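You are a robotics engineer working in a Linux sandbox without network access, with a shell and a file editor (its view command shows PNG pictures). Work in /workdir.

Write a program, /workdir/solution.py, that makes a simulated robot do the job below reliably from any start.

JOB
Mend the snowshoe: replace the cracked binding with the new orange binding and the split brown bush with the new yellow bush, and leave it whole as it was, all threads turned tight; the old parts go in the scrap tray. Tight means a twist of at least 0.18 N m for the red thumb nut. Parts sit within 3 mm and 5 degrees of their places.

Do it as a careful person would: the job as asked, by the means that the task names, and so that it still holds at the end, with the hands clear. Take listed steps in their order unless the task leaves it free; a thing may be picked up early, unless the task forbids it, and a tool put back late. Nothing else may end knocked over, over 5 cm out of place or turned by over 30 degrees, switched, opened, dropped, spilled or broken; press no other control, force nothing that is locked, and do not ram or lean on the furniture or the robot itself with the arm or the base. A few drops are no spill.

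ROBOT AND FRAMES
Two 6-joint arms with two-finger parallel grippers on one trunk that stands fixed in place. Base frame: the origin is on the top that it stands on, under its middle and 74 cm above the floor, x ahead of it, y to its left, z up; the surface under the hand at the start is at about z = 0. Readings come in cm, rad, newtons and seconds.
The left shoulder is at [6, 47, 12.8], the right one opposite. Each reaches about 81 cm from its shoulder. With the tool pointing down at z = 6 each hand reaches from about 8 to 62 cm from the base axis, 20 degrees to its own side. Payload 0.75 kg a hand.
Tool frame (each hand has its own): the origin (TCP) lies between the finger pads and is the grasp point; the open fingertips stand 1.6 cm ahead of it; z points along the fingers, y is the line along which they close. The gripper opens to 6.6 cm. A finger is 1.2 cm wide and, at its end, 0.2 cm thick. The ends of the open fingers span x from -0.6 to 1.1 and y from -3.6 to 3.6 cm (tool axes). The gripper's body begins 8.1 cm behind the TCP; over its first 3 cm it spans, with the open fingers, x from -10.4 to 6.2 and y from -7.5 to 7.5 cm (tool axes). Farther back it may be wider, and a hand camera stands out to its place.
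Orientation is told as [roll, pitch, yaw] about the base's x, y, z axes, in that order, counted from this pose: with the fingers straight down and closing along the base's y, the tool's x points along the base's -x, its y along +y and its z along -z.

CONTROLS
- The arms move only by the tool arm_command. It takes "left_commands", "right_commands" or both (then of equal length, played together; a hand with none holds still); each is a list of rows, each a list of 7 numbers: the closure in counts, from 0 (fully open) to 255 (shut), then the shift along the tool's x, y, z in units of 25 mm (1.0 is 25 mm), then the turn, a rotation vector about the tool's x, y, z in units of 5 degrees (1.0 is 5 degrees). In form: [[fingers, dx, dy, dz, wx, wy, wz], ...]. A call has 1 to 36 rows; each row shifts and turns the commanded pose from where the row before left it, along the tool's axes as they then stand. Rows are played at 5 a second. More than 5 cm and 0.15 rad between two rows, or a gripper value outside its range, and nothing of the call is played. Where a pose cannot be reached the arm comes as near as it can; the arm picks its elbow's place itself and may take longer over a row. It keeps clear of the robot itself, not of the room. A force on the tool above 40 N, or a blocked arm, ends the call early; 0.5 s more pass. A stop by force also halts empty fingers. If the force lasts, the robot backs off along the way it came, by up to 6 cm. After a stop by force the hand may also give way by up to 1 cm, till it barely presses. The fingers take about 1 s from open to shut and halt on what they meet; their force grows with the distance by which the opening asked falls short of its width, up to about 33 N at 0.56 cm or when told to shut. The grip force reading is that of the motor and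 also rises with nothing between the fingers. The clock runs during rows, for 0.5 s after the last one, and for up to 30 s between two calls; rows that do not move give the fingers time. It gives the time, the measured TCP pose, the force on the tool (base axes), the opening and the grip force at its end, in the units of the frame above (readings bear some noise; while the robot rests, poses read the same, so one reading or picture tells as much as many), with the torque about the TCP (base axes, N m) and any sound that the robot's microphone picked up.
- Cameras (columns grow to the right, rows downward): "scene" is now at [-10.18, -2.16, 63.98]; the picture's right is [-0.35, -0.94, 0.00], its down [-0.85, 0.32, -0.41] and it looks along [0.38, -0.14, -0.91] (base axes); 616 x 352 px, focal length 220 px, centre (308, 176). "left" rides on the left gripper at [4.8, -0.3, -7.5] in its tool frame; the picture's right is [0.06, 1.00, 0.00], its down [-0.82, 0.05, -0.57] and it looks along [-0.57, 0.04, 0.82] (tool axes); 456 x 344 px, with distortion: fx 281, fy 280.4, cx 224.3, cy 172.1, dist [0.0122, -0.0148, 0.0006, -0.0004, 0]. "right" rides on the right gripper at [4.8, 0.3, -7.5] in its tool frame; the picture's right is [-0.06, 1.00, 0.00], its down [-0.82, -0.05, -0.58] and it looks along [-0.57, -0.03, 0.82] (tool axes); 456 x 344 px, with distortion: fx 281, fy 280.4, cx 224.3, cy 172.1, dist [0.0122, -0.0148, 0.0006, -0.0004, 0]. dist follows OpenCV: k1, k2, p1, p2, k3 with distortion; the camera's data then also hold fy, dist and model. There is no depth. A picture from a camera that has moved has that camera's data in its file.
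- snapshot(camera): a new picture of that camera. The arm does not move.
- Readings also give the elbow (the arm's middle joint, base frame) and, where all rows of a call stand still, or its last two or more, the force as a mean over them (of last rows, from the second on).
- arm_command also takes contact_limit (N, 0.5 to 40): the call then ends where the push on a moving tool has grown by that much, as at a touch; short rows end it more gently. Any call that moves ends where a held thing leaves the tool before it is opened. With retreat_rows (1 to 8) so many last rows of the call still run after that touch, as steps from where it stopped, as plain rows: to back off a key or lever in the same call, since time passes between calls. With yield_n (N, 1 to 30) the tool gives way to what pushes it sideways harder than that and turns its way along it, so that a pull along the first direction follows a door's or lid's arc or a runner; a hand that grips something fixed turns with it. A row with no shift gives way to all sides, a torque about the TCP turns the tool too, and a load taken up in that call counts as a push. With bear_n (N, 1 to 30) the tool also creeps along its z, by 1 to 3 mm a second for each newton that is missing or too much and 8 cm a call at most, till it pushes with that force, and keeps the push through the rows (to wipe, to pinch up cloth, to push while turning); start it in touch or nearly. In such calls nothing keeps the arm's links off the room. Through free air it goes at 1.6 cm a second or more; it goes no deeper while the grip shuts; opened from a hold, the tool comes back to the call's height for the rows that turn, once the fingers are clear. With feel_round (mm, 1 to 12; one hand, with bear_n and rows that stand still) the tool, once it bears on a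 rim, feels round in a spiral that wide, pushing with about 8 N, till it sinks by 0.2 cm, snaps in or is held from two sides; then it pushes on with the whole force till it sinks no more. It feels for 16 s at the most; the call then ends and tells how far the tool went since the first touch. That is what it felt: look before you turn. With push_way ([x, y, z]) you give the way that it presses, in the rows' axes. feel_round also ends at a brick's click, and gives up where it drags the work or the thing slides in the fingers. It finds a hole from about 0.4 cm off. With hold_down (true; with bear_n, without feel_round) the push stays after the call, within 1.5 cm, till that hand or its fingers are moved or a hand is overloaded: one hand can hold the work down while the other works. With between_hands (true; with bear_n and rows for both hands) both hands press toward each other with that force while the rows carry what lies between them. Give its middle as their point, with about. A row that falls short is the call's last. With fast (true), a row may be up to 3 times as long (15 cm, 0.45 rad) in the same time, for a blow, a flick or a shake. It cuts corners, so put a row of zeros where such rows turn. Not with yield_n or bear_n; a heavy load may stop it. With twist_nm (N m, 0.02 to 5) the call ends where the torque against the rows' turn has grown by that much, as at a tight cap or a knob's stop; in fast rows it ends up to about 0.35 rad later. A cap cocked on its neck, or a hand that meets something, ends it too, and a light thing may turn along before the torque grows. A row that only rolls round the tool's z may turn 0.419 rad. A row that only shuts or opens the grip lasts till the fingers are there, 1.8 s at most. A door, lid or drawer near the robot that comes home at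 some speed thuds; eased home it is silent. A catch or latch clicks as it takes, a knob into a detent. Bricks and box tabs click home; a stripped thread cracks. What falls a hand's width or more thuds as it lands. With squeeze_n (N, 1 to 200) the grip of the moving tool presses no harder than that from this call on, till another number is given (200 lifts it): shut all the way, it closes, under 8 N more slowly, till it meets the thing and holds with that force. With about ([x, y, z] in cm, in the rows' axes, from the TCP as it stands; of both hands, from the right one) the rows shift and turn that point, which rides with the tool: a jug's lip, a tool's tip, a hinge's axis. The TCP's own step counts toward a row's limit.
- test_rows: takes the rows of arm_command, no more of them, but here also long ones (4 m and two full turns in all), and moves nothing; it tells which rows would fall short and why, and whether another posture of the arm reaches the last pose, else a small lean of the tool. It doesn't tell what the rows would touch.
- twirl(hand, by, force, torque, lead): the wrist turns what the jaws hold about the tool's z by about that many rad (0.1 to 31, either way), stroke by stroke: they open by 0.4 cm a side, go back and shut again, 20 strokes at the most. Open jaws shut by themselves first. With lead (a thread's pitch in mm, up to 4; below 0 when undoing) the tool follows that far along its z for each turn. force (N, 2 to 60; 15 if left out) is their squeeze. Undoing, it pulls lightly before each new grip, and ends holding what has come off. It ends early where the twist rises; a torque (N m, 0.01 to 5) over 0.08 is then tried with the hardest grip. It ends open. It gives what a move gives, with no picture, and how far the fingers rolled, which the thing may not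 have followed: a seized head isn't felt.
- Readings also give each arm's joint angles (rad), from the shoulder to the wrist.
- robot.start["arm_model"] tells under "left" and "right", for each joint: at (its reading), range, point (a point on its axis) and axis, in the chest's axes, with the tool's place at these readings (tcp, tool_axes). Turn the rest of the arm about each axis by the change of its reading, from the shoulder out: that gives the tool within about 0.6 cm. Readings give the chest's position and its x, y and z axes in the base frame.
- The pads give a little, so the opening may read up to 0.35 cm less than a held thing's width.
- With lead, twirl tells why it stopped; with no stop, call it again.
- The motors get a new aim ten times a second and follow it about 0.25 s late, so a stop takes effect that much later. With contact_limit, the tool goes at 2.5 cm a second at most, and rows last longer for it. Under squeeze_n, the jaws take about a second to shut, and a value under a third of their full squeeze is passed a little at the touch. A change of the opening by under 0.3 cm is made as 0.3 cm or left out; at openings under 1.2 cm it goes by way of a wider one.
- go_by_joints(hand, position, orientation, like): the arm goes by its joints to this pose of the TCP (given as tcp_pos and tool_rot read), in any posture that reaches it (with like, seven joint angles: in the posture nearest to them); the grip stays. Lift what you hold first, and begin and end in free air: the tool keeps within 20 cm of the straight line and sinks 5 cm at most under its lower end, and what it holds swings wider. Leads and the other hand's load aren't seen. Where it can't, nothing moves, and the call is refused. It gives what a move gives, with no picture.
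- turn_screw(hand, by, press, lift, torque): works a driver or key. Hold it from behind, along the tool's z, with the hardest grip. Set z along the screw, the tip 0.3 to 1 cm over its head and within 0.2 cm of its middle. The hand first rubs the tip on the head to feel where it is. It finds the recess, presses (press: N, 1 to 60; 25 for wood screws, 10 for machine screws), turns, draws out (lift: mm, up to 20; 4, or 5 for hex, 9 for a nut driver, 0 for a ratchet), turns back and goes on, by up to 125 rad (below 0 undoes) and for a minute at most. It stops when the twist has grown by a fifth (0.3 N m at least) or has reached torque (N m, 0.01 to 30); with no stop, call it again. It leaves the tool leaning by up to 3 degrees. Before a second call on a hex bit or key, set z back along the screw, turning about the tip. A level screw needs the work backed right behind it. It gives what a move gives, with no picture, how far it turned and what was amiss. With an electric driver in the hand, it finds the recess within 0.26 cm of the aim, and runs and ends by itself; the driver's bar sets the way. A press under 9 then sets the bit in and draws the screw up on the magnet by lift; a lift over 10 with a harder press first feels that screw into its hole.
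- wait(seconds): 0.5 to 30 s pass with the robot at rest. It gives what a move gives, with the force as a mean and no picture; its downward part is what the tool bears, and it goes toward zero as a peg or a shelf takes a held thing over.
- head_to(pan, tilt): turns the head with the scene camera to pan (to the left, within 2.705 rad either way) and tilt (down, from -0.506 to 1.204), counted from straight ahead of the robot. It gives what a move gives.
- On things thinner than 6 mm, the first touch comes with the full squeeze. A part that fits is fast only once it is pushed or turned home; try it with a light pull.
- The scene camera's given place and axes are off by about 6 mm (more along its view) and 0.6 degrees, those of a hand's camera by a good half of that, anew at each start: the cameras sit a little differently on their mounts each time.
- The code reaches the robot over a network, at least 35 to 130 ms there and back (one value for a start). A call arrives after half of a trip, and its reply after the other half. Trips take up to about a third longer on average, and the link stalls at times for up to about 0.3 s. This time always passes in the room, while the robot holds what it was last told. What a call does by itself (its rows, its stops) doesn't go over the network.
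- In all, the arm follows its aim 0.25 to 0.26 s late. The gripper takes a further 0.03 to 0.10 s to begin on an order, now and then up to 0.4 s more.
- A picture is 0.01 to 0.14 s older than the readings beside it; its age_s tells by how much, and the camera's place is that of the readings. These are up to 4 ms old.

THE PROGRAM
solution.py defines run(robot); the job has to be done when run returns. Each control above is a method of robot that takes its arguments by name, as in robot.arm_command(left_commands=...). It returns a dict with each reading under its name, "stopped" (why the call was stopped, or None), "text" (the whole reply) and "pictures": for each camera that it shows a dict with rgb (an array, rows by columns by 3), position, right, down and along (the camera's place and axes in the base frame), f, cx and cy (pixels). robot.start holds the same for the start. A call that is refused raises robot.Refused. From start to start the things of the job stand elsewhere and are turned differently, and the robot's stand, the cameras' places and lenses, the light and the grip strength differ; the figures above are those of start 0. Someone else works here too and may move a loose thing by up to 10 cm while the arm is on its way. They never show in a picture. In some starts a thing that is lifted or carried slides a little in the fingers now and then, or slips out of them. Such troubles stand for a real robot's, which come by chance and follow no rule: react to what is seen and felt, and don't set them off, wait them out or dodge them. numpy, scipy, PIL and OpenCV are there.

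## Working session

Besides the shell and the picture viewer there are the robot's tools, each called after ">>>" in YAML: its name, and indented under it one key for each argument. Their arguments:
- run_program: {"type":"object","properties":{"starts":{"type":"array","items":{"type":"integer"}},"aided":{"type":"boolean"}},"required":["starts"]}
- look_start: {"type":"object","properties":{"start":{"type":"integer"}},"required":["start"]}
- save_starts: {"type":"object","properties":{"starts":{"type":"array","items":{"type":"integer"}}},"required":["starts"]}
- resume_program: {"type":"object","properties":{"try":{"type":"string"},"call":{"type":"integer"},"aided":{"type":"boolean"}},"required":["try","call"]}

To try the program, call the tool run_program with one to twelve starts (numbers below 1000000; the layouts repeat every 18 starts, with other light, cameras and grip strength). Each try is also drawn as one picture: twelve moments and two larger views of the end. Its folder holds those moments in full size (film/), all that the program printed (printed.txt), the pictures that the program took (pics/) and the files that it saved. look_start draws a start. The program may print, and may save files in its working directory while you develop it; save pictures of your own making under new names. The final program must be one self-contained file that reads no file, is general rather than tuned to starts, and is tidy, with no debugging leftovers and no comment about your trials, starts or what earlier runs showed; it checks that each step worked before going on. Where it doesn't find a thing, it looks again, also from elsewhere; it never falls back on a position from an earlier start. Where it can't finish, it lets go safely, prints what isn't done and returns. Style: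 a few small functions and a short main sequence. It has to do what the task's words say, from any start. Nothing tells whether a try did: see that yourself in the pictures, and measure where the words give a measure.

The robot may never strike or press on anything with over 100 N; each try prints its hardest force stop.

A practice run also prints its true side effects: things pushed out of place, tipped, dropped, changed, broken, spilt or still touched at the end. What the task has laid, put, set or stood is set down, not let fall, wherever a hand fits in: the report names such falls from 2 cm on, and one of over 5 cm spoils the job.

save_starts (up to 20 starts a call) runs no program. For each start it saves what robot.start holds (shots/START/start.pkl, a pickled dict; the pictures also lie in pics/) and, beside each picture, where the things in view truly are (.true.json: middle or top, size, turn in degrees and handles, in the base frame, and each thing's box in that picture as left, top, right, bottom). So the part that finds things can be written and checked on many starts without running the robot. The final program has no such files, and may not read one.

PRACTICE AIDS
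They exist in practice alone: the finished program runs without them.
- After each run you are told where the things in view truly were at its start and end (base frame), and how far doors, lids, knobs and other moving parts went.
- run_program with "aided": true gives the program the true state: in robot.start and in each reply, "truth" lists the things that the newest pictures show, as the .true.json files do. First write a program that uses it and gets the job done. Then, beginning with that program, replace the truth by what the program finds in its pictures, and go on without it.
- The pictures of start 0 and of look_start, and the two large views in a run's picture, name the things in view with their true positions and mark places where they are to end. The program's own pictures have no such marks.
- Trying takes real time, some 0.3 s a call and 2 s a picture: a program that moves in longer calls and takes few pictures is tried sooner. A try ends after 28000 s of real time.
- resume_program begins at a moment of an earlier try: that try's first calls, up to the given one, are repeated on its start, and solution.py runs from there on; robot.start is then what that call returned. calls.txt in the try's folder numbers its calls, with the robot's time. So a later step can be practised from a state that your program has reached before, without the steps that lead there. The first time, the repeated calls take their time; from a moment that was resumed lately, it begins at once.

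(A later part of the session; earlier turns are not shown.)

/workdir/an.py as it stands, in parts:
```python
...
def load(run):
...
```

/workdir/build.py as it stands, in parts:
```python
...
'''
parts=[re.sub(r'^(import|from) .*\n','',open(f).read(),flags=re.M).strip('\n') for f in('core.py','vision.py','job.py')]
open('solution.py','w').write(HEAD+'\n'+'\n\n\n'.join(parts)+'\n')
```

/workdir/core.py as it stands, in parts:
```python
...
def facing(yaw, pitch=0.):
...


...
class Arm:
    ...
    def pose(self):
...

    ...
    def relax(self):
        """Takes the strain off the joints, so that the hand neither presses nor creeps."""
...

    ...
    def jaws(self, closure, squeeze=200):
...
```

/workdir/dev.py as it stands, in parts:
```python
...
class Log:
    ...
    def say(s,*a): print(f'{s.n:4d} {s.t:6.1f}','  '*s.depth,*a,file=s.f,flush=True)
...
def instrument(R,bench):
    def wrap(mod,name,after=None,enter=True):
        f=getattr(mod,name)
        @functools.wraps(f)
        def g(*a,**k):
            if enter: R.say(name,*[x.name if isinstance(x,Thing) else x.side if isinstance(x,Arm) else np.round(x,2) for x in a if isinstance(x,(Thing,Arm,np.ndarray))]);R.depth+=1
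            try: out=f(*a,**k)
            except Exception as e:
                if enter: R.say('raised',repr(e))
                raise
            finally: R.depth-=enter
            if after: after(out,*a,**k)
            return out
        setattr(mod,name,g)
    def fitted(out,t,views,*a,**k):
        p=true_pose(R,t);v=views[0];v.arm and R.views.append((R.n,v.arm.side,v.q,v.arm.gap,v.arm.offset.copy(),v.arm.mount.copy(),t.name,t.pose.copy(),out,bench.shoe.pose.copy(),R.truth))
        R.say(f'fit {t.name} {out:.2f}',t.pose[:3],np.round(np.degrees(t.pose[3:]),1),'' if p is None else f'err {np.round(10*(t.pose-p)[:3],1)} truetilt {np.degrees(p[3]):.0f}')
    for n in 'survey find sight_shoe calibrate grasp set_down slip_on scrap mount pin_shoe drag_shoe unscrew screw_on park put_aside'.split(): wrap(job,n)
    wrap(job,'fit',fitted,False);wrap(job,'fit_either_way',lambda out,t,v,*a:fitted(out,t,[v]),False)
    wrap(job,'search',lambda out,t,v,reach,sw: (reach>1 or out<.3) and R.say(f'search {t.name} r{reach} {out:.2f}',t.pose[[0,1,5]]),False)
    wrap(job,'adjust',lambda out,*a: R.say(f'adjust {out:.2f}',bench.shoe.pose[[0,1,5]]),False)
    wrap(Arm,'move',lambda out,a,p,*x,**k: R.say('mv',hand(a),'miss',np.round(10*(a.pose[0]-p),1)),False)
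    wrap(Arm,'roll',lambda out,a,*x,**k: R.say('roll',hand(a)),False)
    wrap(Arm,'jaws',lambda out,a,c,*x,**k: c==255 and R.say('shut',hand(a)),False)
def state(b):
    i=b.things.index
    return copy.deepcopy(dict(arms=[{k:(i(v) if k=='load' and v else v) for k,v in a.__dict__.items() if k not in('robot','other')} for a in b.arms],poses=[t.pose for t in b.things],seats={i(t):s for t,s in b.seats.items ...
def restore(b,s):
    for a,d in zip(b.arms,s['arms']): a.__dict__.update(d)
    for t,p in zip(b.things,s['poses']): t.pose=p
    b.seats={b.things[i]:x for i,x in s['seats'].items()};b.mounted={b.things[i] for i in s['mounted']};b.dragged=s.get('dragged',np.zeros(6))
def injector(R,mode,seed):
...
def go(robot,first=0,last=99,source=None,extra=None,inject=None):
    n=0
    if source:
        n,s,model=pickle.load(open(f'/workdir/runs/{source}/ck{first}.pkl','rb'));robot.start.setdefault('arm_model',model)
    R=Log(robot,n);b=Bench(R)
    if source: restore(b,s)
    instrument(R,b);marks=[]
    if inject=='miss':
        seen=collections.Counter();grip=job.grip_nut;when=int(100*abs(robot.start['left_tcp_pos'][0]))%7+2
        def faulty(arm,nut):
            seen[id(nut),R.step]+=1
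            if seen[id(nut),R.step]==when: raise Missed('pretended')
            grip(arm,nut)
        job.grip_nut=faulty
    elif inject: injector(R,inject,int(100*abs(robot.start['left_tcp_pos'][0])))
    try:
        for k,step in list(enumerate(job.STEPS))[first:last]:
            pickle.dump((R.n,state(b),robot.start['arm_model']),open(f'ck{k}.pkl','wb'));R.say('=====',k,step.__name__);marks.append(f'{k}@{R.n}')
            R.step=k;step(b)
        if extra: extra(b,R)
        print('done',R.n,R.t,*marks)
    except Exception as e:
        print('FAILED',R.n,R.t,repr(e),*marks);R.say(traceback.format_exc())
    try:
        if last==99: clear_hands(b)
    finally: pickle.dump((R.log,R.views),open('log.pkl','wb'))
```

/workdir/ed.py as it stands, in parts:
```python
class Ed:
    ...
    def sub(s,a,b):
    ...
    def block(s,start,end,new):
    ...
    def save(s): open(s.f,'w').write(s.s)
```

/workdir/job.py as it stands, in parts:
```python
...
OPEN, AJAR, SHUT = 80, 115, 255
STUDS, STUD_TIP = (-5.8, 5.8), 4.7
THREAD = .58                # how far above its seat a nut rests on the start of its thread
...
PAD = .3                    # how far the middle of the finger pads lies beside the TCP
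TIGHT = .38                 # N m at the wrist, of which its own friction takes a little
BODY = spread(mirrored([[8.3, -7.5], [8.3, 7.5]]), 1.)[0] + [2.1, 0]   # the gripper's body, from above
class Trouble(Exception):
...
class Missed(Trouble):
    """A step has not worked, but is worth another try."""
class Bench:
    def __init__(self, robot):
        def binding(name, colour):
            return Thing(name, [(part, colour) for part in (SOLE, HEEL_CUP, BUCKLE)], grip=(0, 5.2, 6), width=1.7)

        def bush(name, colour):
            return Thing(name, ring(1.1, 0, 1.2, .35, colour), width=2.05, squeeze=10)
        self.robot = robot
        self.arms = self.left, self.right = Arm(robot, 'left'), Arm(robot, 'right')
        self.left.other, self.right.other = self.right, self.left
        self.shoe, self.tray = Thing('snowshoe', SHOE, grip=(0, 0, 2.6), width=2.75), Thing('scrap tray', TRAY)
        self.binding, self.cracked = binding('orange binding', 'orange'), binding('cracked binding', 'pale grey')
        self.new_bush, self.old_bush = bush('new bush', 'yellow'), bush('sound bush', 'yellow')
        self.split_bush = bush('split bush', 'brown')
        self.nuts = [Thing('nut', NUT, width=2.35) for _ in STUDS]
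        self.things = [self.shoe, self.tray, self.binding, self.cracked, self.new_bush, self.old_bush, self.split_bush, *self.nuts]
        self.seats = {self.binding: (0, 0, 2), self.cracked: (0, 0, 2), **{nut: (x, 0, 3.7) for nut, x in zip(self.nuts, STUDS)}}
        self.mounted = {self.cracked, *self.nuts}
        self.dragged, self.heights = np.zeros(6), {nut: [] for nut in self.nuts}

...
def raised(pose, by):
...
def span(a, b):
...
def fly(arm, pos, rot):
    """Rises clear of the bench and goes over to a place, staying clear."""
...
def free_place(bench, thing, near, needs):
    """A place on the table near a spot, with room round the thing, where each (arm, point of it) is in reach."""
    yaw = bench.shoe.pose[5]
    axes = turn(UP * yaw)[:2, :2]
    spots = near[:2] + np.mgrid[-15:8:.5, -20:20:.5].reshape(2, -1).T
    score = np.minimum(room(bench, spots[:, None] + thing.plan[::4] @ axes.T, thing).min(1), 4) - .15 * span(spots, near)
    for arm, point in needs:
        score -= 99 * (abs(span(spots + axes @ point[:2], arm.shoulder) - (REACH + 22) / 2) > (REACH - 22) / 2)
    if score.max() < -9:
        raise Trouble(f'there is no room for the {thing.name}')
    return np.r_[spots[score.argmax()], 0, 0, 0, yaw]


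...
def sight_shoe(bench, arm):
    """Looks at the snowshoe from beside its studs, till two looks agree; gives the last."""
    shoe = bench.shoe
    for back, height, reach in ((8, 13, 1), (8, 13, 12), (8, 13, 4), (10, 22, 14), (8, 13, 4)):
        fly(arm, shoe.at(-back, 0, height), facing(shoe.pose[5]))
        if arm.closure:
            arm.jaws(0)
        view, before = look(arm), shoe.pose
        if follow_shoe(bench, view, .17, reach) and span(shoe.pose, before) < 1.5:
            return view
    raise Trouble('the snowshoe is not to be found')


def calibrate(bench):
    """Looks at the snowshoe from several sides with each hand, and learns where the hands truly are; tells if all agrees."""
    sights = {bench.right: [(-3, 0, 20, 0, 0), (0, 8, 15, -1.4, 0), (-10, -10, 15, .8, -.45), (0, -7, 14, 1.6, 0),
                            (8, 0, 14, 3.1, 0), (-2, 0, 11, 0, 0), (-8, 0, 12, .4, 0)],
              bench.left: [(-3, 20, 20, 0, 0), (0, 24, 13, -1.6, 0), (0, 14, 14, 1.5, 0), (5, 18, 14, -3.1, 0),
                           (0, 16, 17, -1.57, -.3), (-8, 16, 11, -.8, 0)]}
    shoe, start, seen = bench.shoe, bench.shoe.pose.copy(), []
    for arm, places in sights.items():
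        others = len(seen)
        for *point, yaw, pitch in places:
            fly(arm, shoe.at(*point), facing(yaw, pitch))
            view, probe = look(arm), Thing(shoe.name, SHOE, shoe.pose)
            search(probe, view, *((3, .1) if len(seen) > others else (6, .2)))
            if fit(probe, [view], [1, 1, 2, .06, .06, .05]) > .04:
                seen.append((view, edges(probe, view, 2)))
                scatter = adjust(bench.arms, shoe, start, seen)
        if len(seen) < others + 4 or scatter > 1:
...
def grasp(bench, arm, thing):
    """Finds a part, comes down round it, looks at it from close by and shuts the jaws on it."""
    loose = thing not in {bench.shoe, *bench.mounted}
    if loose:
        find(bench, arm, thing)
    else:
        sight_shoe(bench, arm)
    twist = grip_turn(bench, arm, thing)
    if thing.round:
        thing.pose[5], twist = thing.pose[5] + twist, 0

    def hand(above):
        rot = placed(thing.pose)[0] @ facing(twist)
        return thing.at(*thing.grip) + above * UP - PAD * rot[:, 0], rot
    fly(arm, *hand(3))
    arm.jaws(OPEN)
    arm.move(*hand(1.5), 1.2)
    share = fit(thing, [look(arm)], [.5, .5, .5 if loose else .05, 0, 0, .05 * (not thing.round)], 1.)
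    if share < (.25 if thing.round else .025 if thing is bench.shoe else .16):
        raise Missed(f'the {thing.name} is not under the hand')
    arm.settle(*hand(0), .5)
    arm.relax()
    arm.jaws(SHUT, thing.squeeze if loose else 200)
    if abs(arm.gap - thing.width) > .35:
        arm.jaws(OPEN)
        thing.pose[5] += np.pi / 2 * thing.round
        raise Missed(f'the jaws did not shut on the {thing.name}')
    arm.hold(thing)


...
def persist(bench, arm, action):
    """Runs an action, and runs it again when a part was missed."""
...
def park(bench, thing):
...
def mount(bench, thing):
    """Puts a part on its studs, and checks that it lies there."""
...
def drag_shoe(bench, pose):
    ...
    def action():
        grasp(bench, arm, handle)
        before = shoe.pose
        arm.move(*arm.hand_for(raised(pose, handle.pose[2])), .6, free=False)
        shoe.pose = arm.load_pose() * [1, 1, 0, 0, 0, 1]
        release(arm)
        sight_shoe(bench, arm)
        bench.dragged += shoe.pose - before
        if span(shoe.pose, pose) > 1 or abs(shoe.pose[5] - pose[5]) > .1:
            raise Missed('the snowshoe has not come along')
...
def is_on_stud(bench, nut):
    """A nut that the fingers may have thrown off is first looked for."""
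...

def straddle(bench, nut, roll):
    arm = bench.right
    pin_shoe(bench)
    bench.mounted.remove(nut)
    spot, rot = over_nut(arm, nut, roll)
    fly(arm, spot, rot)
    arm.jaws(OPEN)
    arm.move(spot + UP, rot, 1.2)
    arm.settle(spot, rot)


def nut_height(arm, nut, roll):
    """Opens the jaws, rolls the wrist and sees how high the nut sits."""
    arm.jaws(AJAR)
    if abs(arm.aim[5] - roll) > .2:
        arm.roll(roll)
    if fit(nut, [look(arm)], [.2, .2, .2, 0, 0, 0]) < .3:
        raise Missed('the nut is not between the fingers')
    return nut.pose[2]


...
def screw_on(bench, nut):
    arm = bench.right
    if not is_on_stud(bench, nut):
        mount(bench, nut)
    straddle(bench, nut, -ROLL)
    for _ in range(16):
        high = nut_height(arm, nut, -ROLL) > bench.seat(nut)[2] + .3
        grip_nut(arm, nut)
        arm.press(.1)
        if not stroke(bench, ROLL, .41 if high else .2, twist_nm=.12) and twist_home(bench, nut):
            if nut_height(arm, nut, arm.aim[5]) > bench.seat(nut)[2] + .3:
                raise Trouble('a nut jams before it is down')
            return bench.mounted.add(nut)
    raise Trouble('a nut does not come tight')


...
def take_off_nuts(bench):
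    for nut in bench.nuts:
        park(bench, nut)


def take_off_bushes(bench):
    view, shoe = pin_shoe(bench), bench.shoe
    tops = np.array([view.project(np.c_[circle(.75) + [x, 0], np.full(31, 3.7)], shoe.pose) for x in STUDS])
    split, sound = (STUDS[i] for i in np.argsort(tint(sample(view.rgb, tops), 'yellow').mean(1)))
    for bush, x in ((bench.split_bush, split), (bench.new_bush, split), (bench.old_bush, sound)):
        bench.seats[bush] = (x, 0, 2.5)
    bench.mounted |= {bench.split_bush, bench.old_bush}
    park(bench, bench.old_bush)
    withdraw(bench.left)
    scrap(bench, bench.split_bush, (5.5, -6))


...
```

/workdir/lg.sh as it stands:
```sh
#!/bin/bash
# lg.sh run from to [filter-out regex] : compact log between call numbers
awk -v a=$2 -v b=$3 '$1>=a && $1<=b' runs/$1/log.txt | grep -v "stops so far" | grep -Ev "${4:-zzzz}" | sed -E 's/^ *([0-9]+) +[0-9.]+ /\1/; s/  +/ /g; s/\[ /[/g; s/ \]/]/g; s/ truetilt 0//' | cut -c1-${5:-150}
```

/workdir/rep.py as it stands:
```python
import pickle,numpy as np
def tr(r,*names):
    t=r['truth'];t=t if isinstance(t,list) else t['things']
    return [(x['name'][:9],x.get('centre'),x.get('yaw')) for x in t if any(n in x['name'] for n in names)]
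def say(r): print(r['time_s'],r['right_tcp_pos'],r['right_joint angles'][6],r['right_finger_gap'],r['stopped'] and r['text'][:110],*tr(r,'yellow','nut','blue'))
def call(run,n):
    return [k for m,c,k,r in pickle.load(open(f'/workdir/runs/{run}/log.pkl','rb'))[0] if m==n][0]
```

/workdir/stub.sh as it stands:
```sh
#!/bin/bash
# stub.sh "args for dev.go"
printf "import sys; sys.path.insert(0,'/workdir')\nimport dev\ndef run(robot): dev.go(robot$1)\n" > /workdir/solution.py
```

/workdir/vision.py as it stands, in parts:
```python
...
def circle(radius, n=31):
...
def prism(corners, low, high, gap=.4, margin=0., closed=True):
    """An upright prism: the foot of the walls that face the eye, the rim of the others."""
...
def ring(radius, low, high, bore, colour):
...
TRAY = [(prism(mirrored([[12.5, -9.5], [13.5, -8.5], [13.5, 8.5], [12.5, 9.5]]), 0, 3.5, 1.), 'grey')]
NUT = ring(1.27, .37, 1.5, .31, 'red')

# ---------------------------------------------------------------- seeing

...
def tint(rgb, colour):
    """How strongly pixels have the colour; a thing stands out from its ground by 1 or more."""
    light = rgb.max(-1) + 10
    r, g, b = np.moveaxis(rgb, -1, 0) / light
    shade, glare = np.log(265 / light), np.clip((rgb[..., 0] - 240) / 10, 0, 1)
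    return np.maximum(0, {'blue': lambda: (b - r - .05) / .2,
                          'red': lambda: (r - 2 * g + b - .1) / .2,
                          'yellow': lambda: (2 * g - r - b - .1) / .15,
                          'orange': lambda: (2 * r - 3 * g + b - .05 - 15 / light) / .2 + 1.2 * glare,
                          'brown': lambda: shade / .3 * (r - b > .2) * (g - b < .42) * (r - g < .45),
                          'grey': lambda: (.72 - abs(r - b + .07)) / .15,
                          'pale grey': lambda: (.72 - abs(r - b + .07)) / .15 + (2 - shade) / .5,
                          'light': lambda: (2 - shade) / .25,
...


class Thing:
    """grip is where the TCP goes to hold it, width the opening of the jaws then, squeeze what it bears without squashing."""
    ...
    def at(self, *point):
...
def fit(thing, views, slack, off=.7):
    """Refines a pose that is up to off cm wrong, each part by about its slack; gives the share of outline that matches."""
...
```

View /workdir/tmp.png

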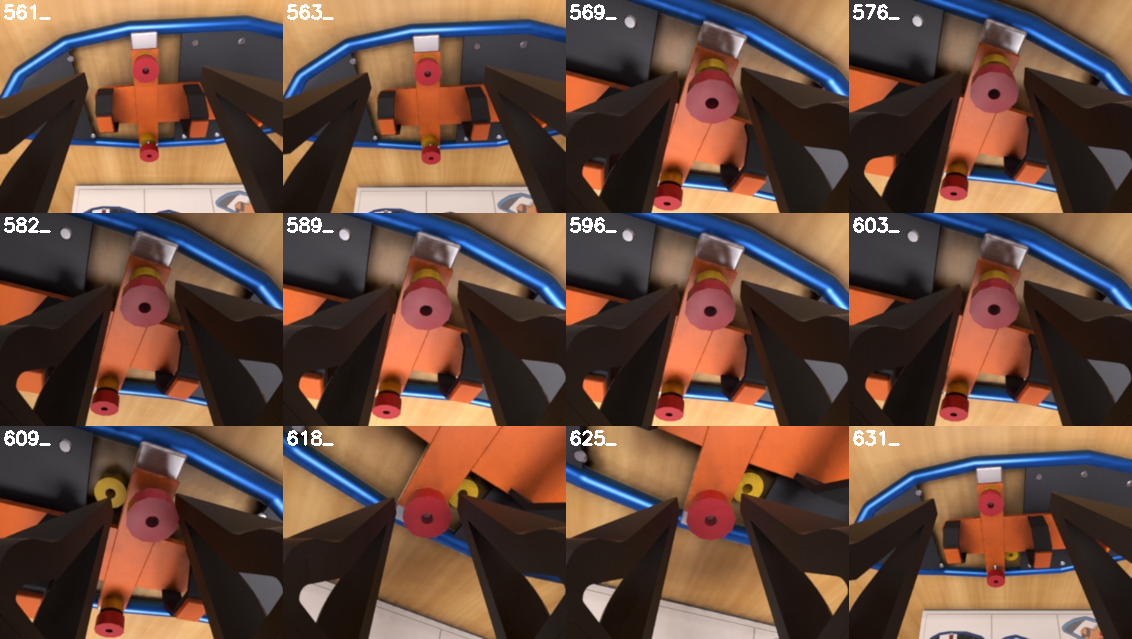

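```bash
cd /workdir/runs && ls -l --time-style=full-iso 031_start114/{log.pkl,calls.txt,printed.txt,ck6.pkl,film.png} 031_start114/pics/{0*_scene,55*,56*,57*,58*,609*,631*}.png | awk '{print $6,substr($7,1,8),$9}'; tail -2 031_start114/calls.txt; cat 031_start114/printed.txt; ls -d 030* 029*; for d in 03[1-47]_*; do echo -n "$d $(tail -1 $d/calls.txt | cut -d' ' -f1)/$(ls $d/pics | cut -d_ -f1 | sort -n | tail -1); "; done
```

```text
1970-01-01 00:00:00 031_start114/calls.txt
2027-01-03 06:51:07 031_start114/ck6.pkl
1970-01-01 00:00:00 031_start114/film.png
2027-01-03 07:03:41 031_start114/log.pkl
1970-01-01 00:00:00 031_start114/pics/000_scene.png
1970-01-01 00:00:00 031_start114/pics/005_scene.png
1970-01-01 00:00:00 031_start114/pics/551_right.png
1970-01-01 00:00:00 031_start114/pics/558_right.png
1970-01-01 00:00:00 031_start114/pics/561_right.png
1970-01-01 00:00:00 031_start114/pics/563_right.png
1970-01-01 00:00:00 031_start114/pics/569_right.png
1970-01-01 00:00:00 031_start114/pics/576_right.png
1970-01-01 00:00:00 031_start114/pics/582_right.png
1970-01-01 00:00:00 031_start114/pics/589_right.png
1970-01-01 00:00:00 031_start114/pics/609_right.png
1970-01-01 00:00:00 031_start114/pics/631_right.png
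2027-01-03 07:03:37 031_start114/printed.txt
580 1095.5 s arm_command
581 1099.1 s arm_command
done 577 1091.9 0@0 1@41 2@192 3@255 4@299 5@332 6@389 7@571
029_start136
030_start136
031_start111 236/268; 031_start112 538/587; 031_start113 584/633; 031_start114 581/631; 031_start115 676/728; 031_start121 623/674; 031_start124 583/632; 031_start127 600/651; 031_start132 588/639; 031_start142 579/628; 031_start149 595/645; 031_start156 257/290; 032_start111 640/690; 032_start121 639/690; 032_start140 664/714; 032_start156 630/680; 033_start200 586/636; 033_start201 641/691; 033_start202 571/621; 033_start203 578/626; 033_start204 590/641; 033_start205 670/720; 033_start206 654/705; 033_start207 576/626; 033_start208 632/681; 033_start209 582/632; 033_start210 610/659; 033_start211 619/669; 034_start201 624/674; 034_start206 40/049; 034_start212 674/725; 034_start213 591/641; 034_start214 618/668; 034_start215 603/653; 034_start216 599/648; 034_start217 580/630; 034_start218 336/371; 034_start219 636/686; 034_start220 557/606; 034_start221 603/653; 037_start206 651/702; 037_start218 594/644; 037_start222 703/755; 037_start223 653/703; 037_start224 585/634; 037_start225 587/637; 037_start226 702/754; 037_start227 583/633; 037_start228 583/632; 037_start229 597/647; 037_start230 1016/1073; 037_start231 609/659; 
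```

```bash
cd /workdir && python3 - <<'E'
import pickle
log,_=pickle.load(open('runs/031_start114/log.pkl','rb'))
for n,c,k,r in log:
    if n in (553,555,556,557,558,559,560,566,577):
        tr=r.get('truth');tr=tr if isinstance(tr,list) or tr is None else tr['things']
        print(n,c,r.get('stopped'),tr and [(t['name'][:10],t.get('centre')) for t in tr if 'ello' in t['name'] or 'shoe' in t['name']])
E
./lg.sh 031_start114 545 572 'search|fit snowshoe|shut' 170
```

```text
553 arm_command None [('yellow bus', [43.2, -19.9, 3.1]), ('new yellow', [31.7, -19.9, 3.1]), ('blue snows', [37.4, -15.2, 2.5]), ('snowshoe l', [68.6, -14.8, 13.3])]
555 arm_command None []
556 snapshot None []
557 arm_command None []
558 arm_command None []
559 arm_command None []
560 arm_command stopped in row 30 (right hand): the torque grew by the amount asked; the commanded pose is now the measured one []
566 arm_command None []
577 snapshot None []
546 mv r [44.1 -19.58 5.77] tilt[0.2 0.2] q5=-2.90 e=[1 4 7 2 -6 0] Fz=7.9 Tz=-0.07 gap=2.41 miss [0. -0.1 1.2]
547 roll r [44.13 -19.54 5.67] tilt[0.3 0.2] q5=2.89 e=[-1 2 6 4 -3 8] Fz=5.0 Tz=0.11 gap=2.41
549 roll r [44.06 -19.53 5.35] tilt[-0.1 0.] q5=-2.89 e=[-1 -5 7 2 -5 -8] Fz=2.3 Tz=-0.03 gap=3.59
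550 fit nut 0.93 [44.08 -19.53 3.92] [0. 0. 0.4] err [7.8 2.7 0.7]
552 mv r [44.09 -19.6 5.36] tilt[-0.1 0.] q5=-2.90 e=[1 4 7 2 -7 -3] Fz=7.6 Tz=-0.02 gap=2.37 miss [0. 0. 1.]
553 roll r [44.07 -19.61 5.26] tilt[-0.2 -0.1] q5=2.90 e=[0 2 7 3 -7 3] Fz=5.1 Tz=0.05 gap=2.33
555 roll r [44.1 -19.61 4.93] tilt[-0.5 -0.] q5=-2.90 e=[2 -6 7 -1 -3 -4] Fz=4.7 Tz=-0.02 gap=3.63
556 fit nut 0.82 [44.53 -19.83 3.87] [0. 0. 0.4] 
557 mv r [44.55 -19.84 5.62] tilt[0.1 -0.1] q5=-2.90 e=[-2 -37 -9 -1 3 -2] Fz=-8.6 Tz=-0.01 gap=3.63 miss [0.2 -0.1 1.]
559 mv r [44.57 -19.86 5.67] tilt[0.2 -0.2] q5=-2.90 e=[-3 5 6 1 -6 -1] Fz=10.3 Tz=-0.06 gap=2.29 miss [-0.3 0. 1.1]
560 !! stopped in row 30 (right hand): the torque grew by the amount asked; the commanded pose is now the measured one
560 roll r [44.65 -19.78 5.56] tilt[0.1 0.1] q5=2.87 e=[0 0 0 0 0 0] Fz=1.0 Tz=-0.2 gap=2.29
561 mv l [37.86 2.32 3.03] tilt[1. -1.3] q5=-2.51 e=[0 15 3 -1 -7 0] Fz=12.6 Tz=-0.04 gap=4.51 miss [-0. 0.1 6.1]
563 roll r [44.64 -19.82 5.56] tilt[0.2 0.] q5=-0.00 e=[0 1 -2 1 1 4] Fz=-2.3 Tz=-0.08 gap=3.59
564 fit nut 0.89 [44.6 -19.93 3.74] [0. 0. 0.4] 
565 mv r [44.63 -19.83 5.44] tilt[0.3 0.] q5=-0.01 e=[-3 3 6 4 -3 6] Fz=1.8 Tz=-0.03 gap=3.59 miss [0.4 1. 0.5]
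567 roll r [44.63 -19.83 5.44] tilt[0.2 0.1] q5=0.04 e=[-2 3 6 2 -3 26] Fz=3.9 Tz=0.32 gap=2.44
568 roll r [44.63 -19.83 5.45] tilt[0.3 0.2] q5=0.10 e=[-2 4 4 1 -1 40] Fz=3.0 Tz=0.49 gap=2.48
569 roll r [44.62 -19.84 5.44] tilt[0.2 0.] q5=0.17 e=[-3 2 6 3 -4 41] Fz=2.1 Tz=0.4 gap=2.48
571 fit nut 0.87 [44.57 -19.95 3.73] [0. 0. 0.4] 
571 ===== 7 put_shoe_back
572 mv l [37.91 2.25 12.06] tilt[1.8 -2.3] q5=-2.51 e=[1 -37 -8 -2 3 2] Fz=-7.8 Tz=-0.02 gap=4.51 miss [0.4 -0.7 10.6]
```

View /workdir/runs/031_start114/film.png

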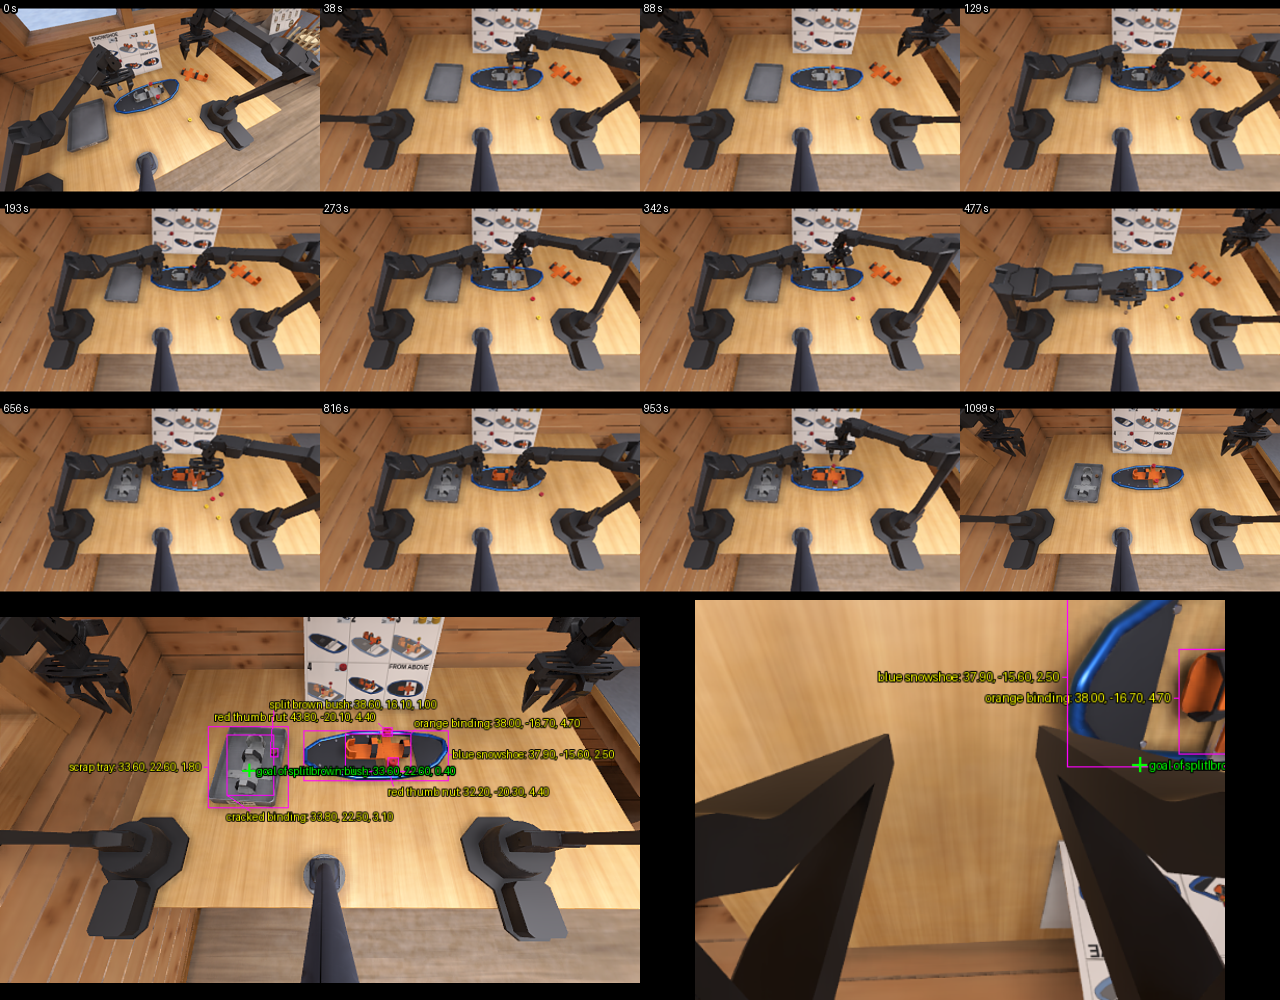

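```bash
cd /workdir
cat > solution.py <<'E'
import sys; sys.path.insert(0,'/workdir')
from rep import *
def run(robot):
    rows=np.array(call('037_start222',553)['right_commands'])
    def rolls(name,c,n):
        rows[:,0]=c;last=None
        for i in range(n):
            r=robot.arm_command(right_commands=(rows*[1,1,1,1,1,1,(-1)**i]).tolist())
            b=[x for x in tr(r,'yellow') if x[0][0]=='y'];b=np.r_[b[0][1],b[0][2]] if b else last
            jump=last is not None and (abs(b-last)>[.15,.15,.15,1.5]).any();last=b
            if i in(0,n-1) or r['stopped'] or jump: print(name,i,r['time_s'],r['right_tcp_pos'],r['stopped'],b,tr(r,'blue')[0][1:])
            if r['stopped'] or abs(b[2]-3.1)>.2: raise SystemExit
    def lift(c,d):
        robot.arm_command(right_commands=[[c,0,0,-d/2.5/8,0,0,0]]*8+[[c,0,0,0,0,0,0]]*3)
    try:
        lift(115,7);rolls('far',115,260)
        lift(115,-6.1);rolls('high',115,260)
        lift(115,-.9);rolls('low',115,260)
    except SystemExit: pass
E
```

```text
(no output)
```

>>> resume_program:
  try: "037_start222"
  call: 552
  aided: true

```text
start 222: the program ran to its end; ended at 1015 s after 6 calls; force stops 0; side effects: snowshoe is still touched; picture: runs/042_start222/film.png
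truly, at the start (base frame, cm): orange binding middle [40.2, -52.9, 2.7], turned 40.0 degrees; yellow bush middle [42.8, -19.5, 3.1], turned -90.0 degrees; new yellow bush middle [11.0, -30.5, 0.6], turned -154.0 degrees; red thumb nut middle [42.8, -19.5, 4.4], turned -90.0 degrees; red thumb nut middle [31.2, -19.5, 4.4], turned -90.0 degrees; cracked binding middle [37.0, -16.0, 4.7], turned -90.0 degrees; scrap tray top [33.6, 22.6, 0.4], turned -94.0 degrees; scrap tray middle [33.6, 22.6, 1.8], turned -94.0 degrees; blue snowshoe middle [37.0, -14.9, 2.5], turned -90.0 degrees
truly, at the end (base frame, cm): orange binding middle [38.5, -16.3, 4.7], turned -87.0 degrees; yellow bush middle [44.6, -20.5, 3.8], turned -77.0 degrees; new yellow bush middle [32.8, -20.2, 3.1], turned 151.0 degrees; red thumb nut middle [44.4, -19.6, 4.7], turned -55.0 degrees; red thumb nut middle [32.8, -20.2, 4.4], turned 162.0 degrees; cracked binding middle [33.7, 22.6, 3.1], turned 175.0 degrees; split brown bush middle [38.6, 16.2, 1.0], turned 176.0 degrees; scrap tray top [33.6, 22.5, 0.4], turned -94.0 degrees; blue snowshoe middle [38.4, -15.3, 2.5], turned -87.0 degrees; scrap tray middle [33.6, 22.5, 1.8], turned -94.0 degrees; snowshoe leaflet middle [68.6, -14.8, 13.3], turned -92.0 degrees
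far 0 999.5 [44.58, -19.76, 10.7] None [ 44.3 -19.6   3.1 -87. ] ([38.3, -15.2, 2.5], -87.0)
far 4 1014.5 [44.62, -19.63, 10.81] None [ 44.6 -20.5   3.8 -77. ] ([38.4, -15.3, 2.5], -87.0)
```

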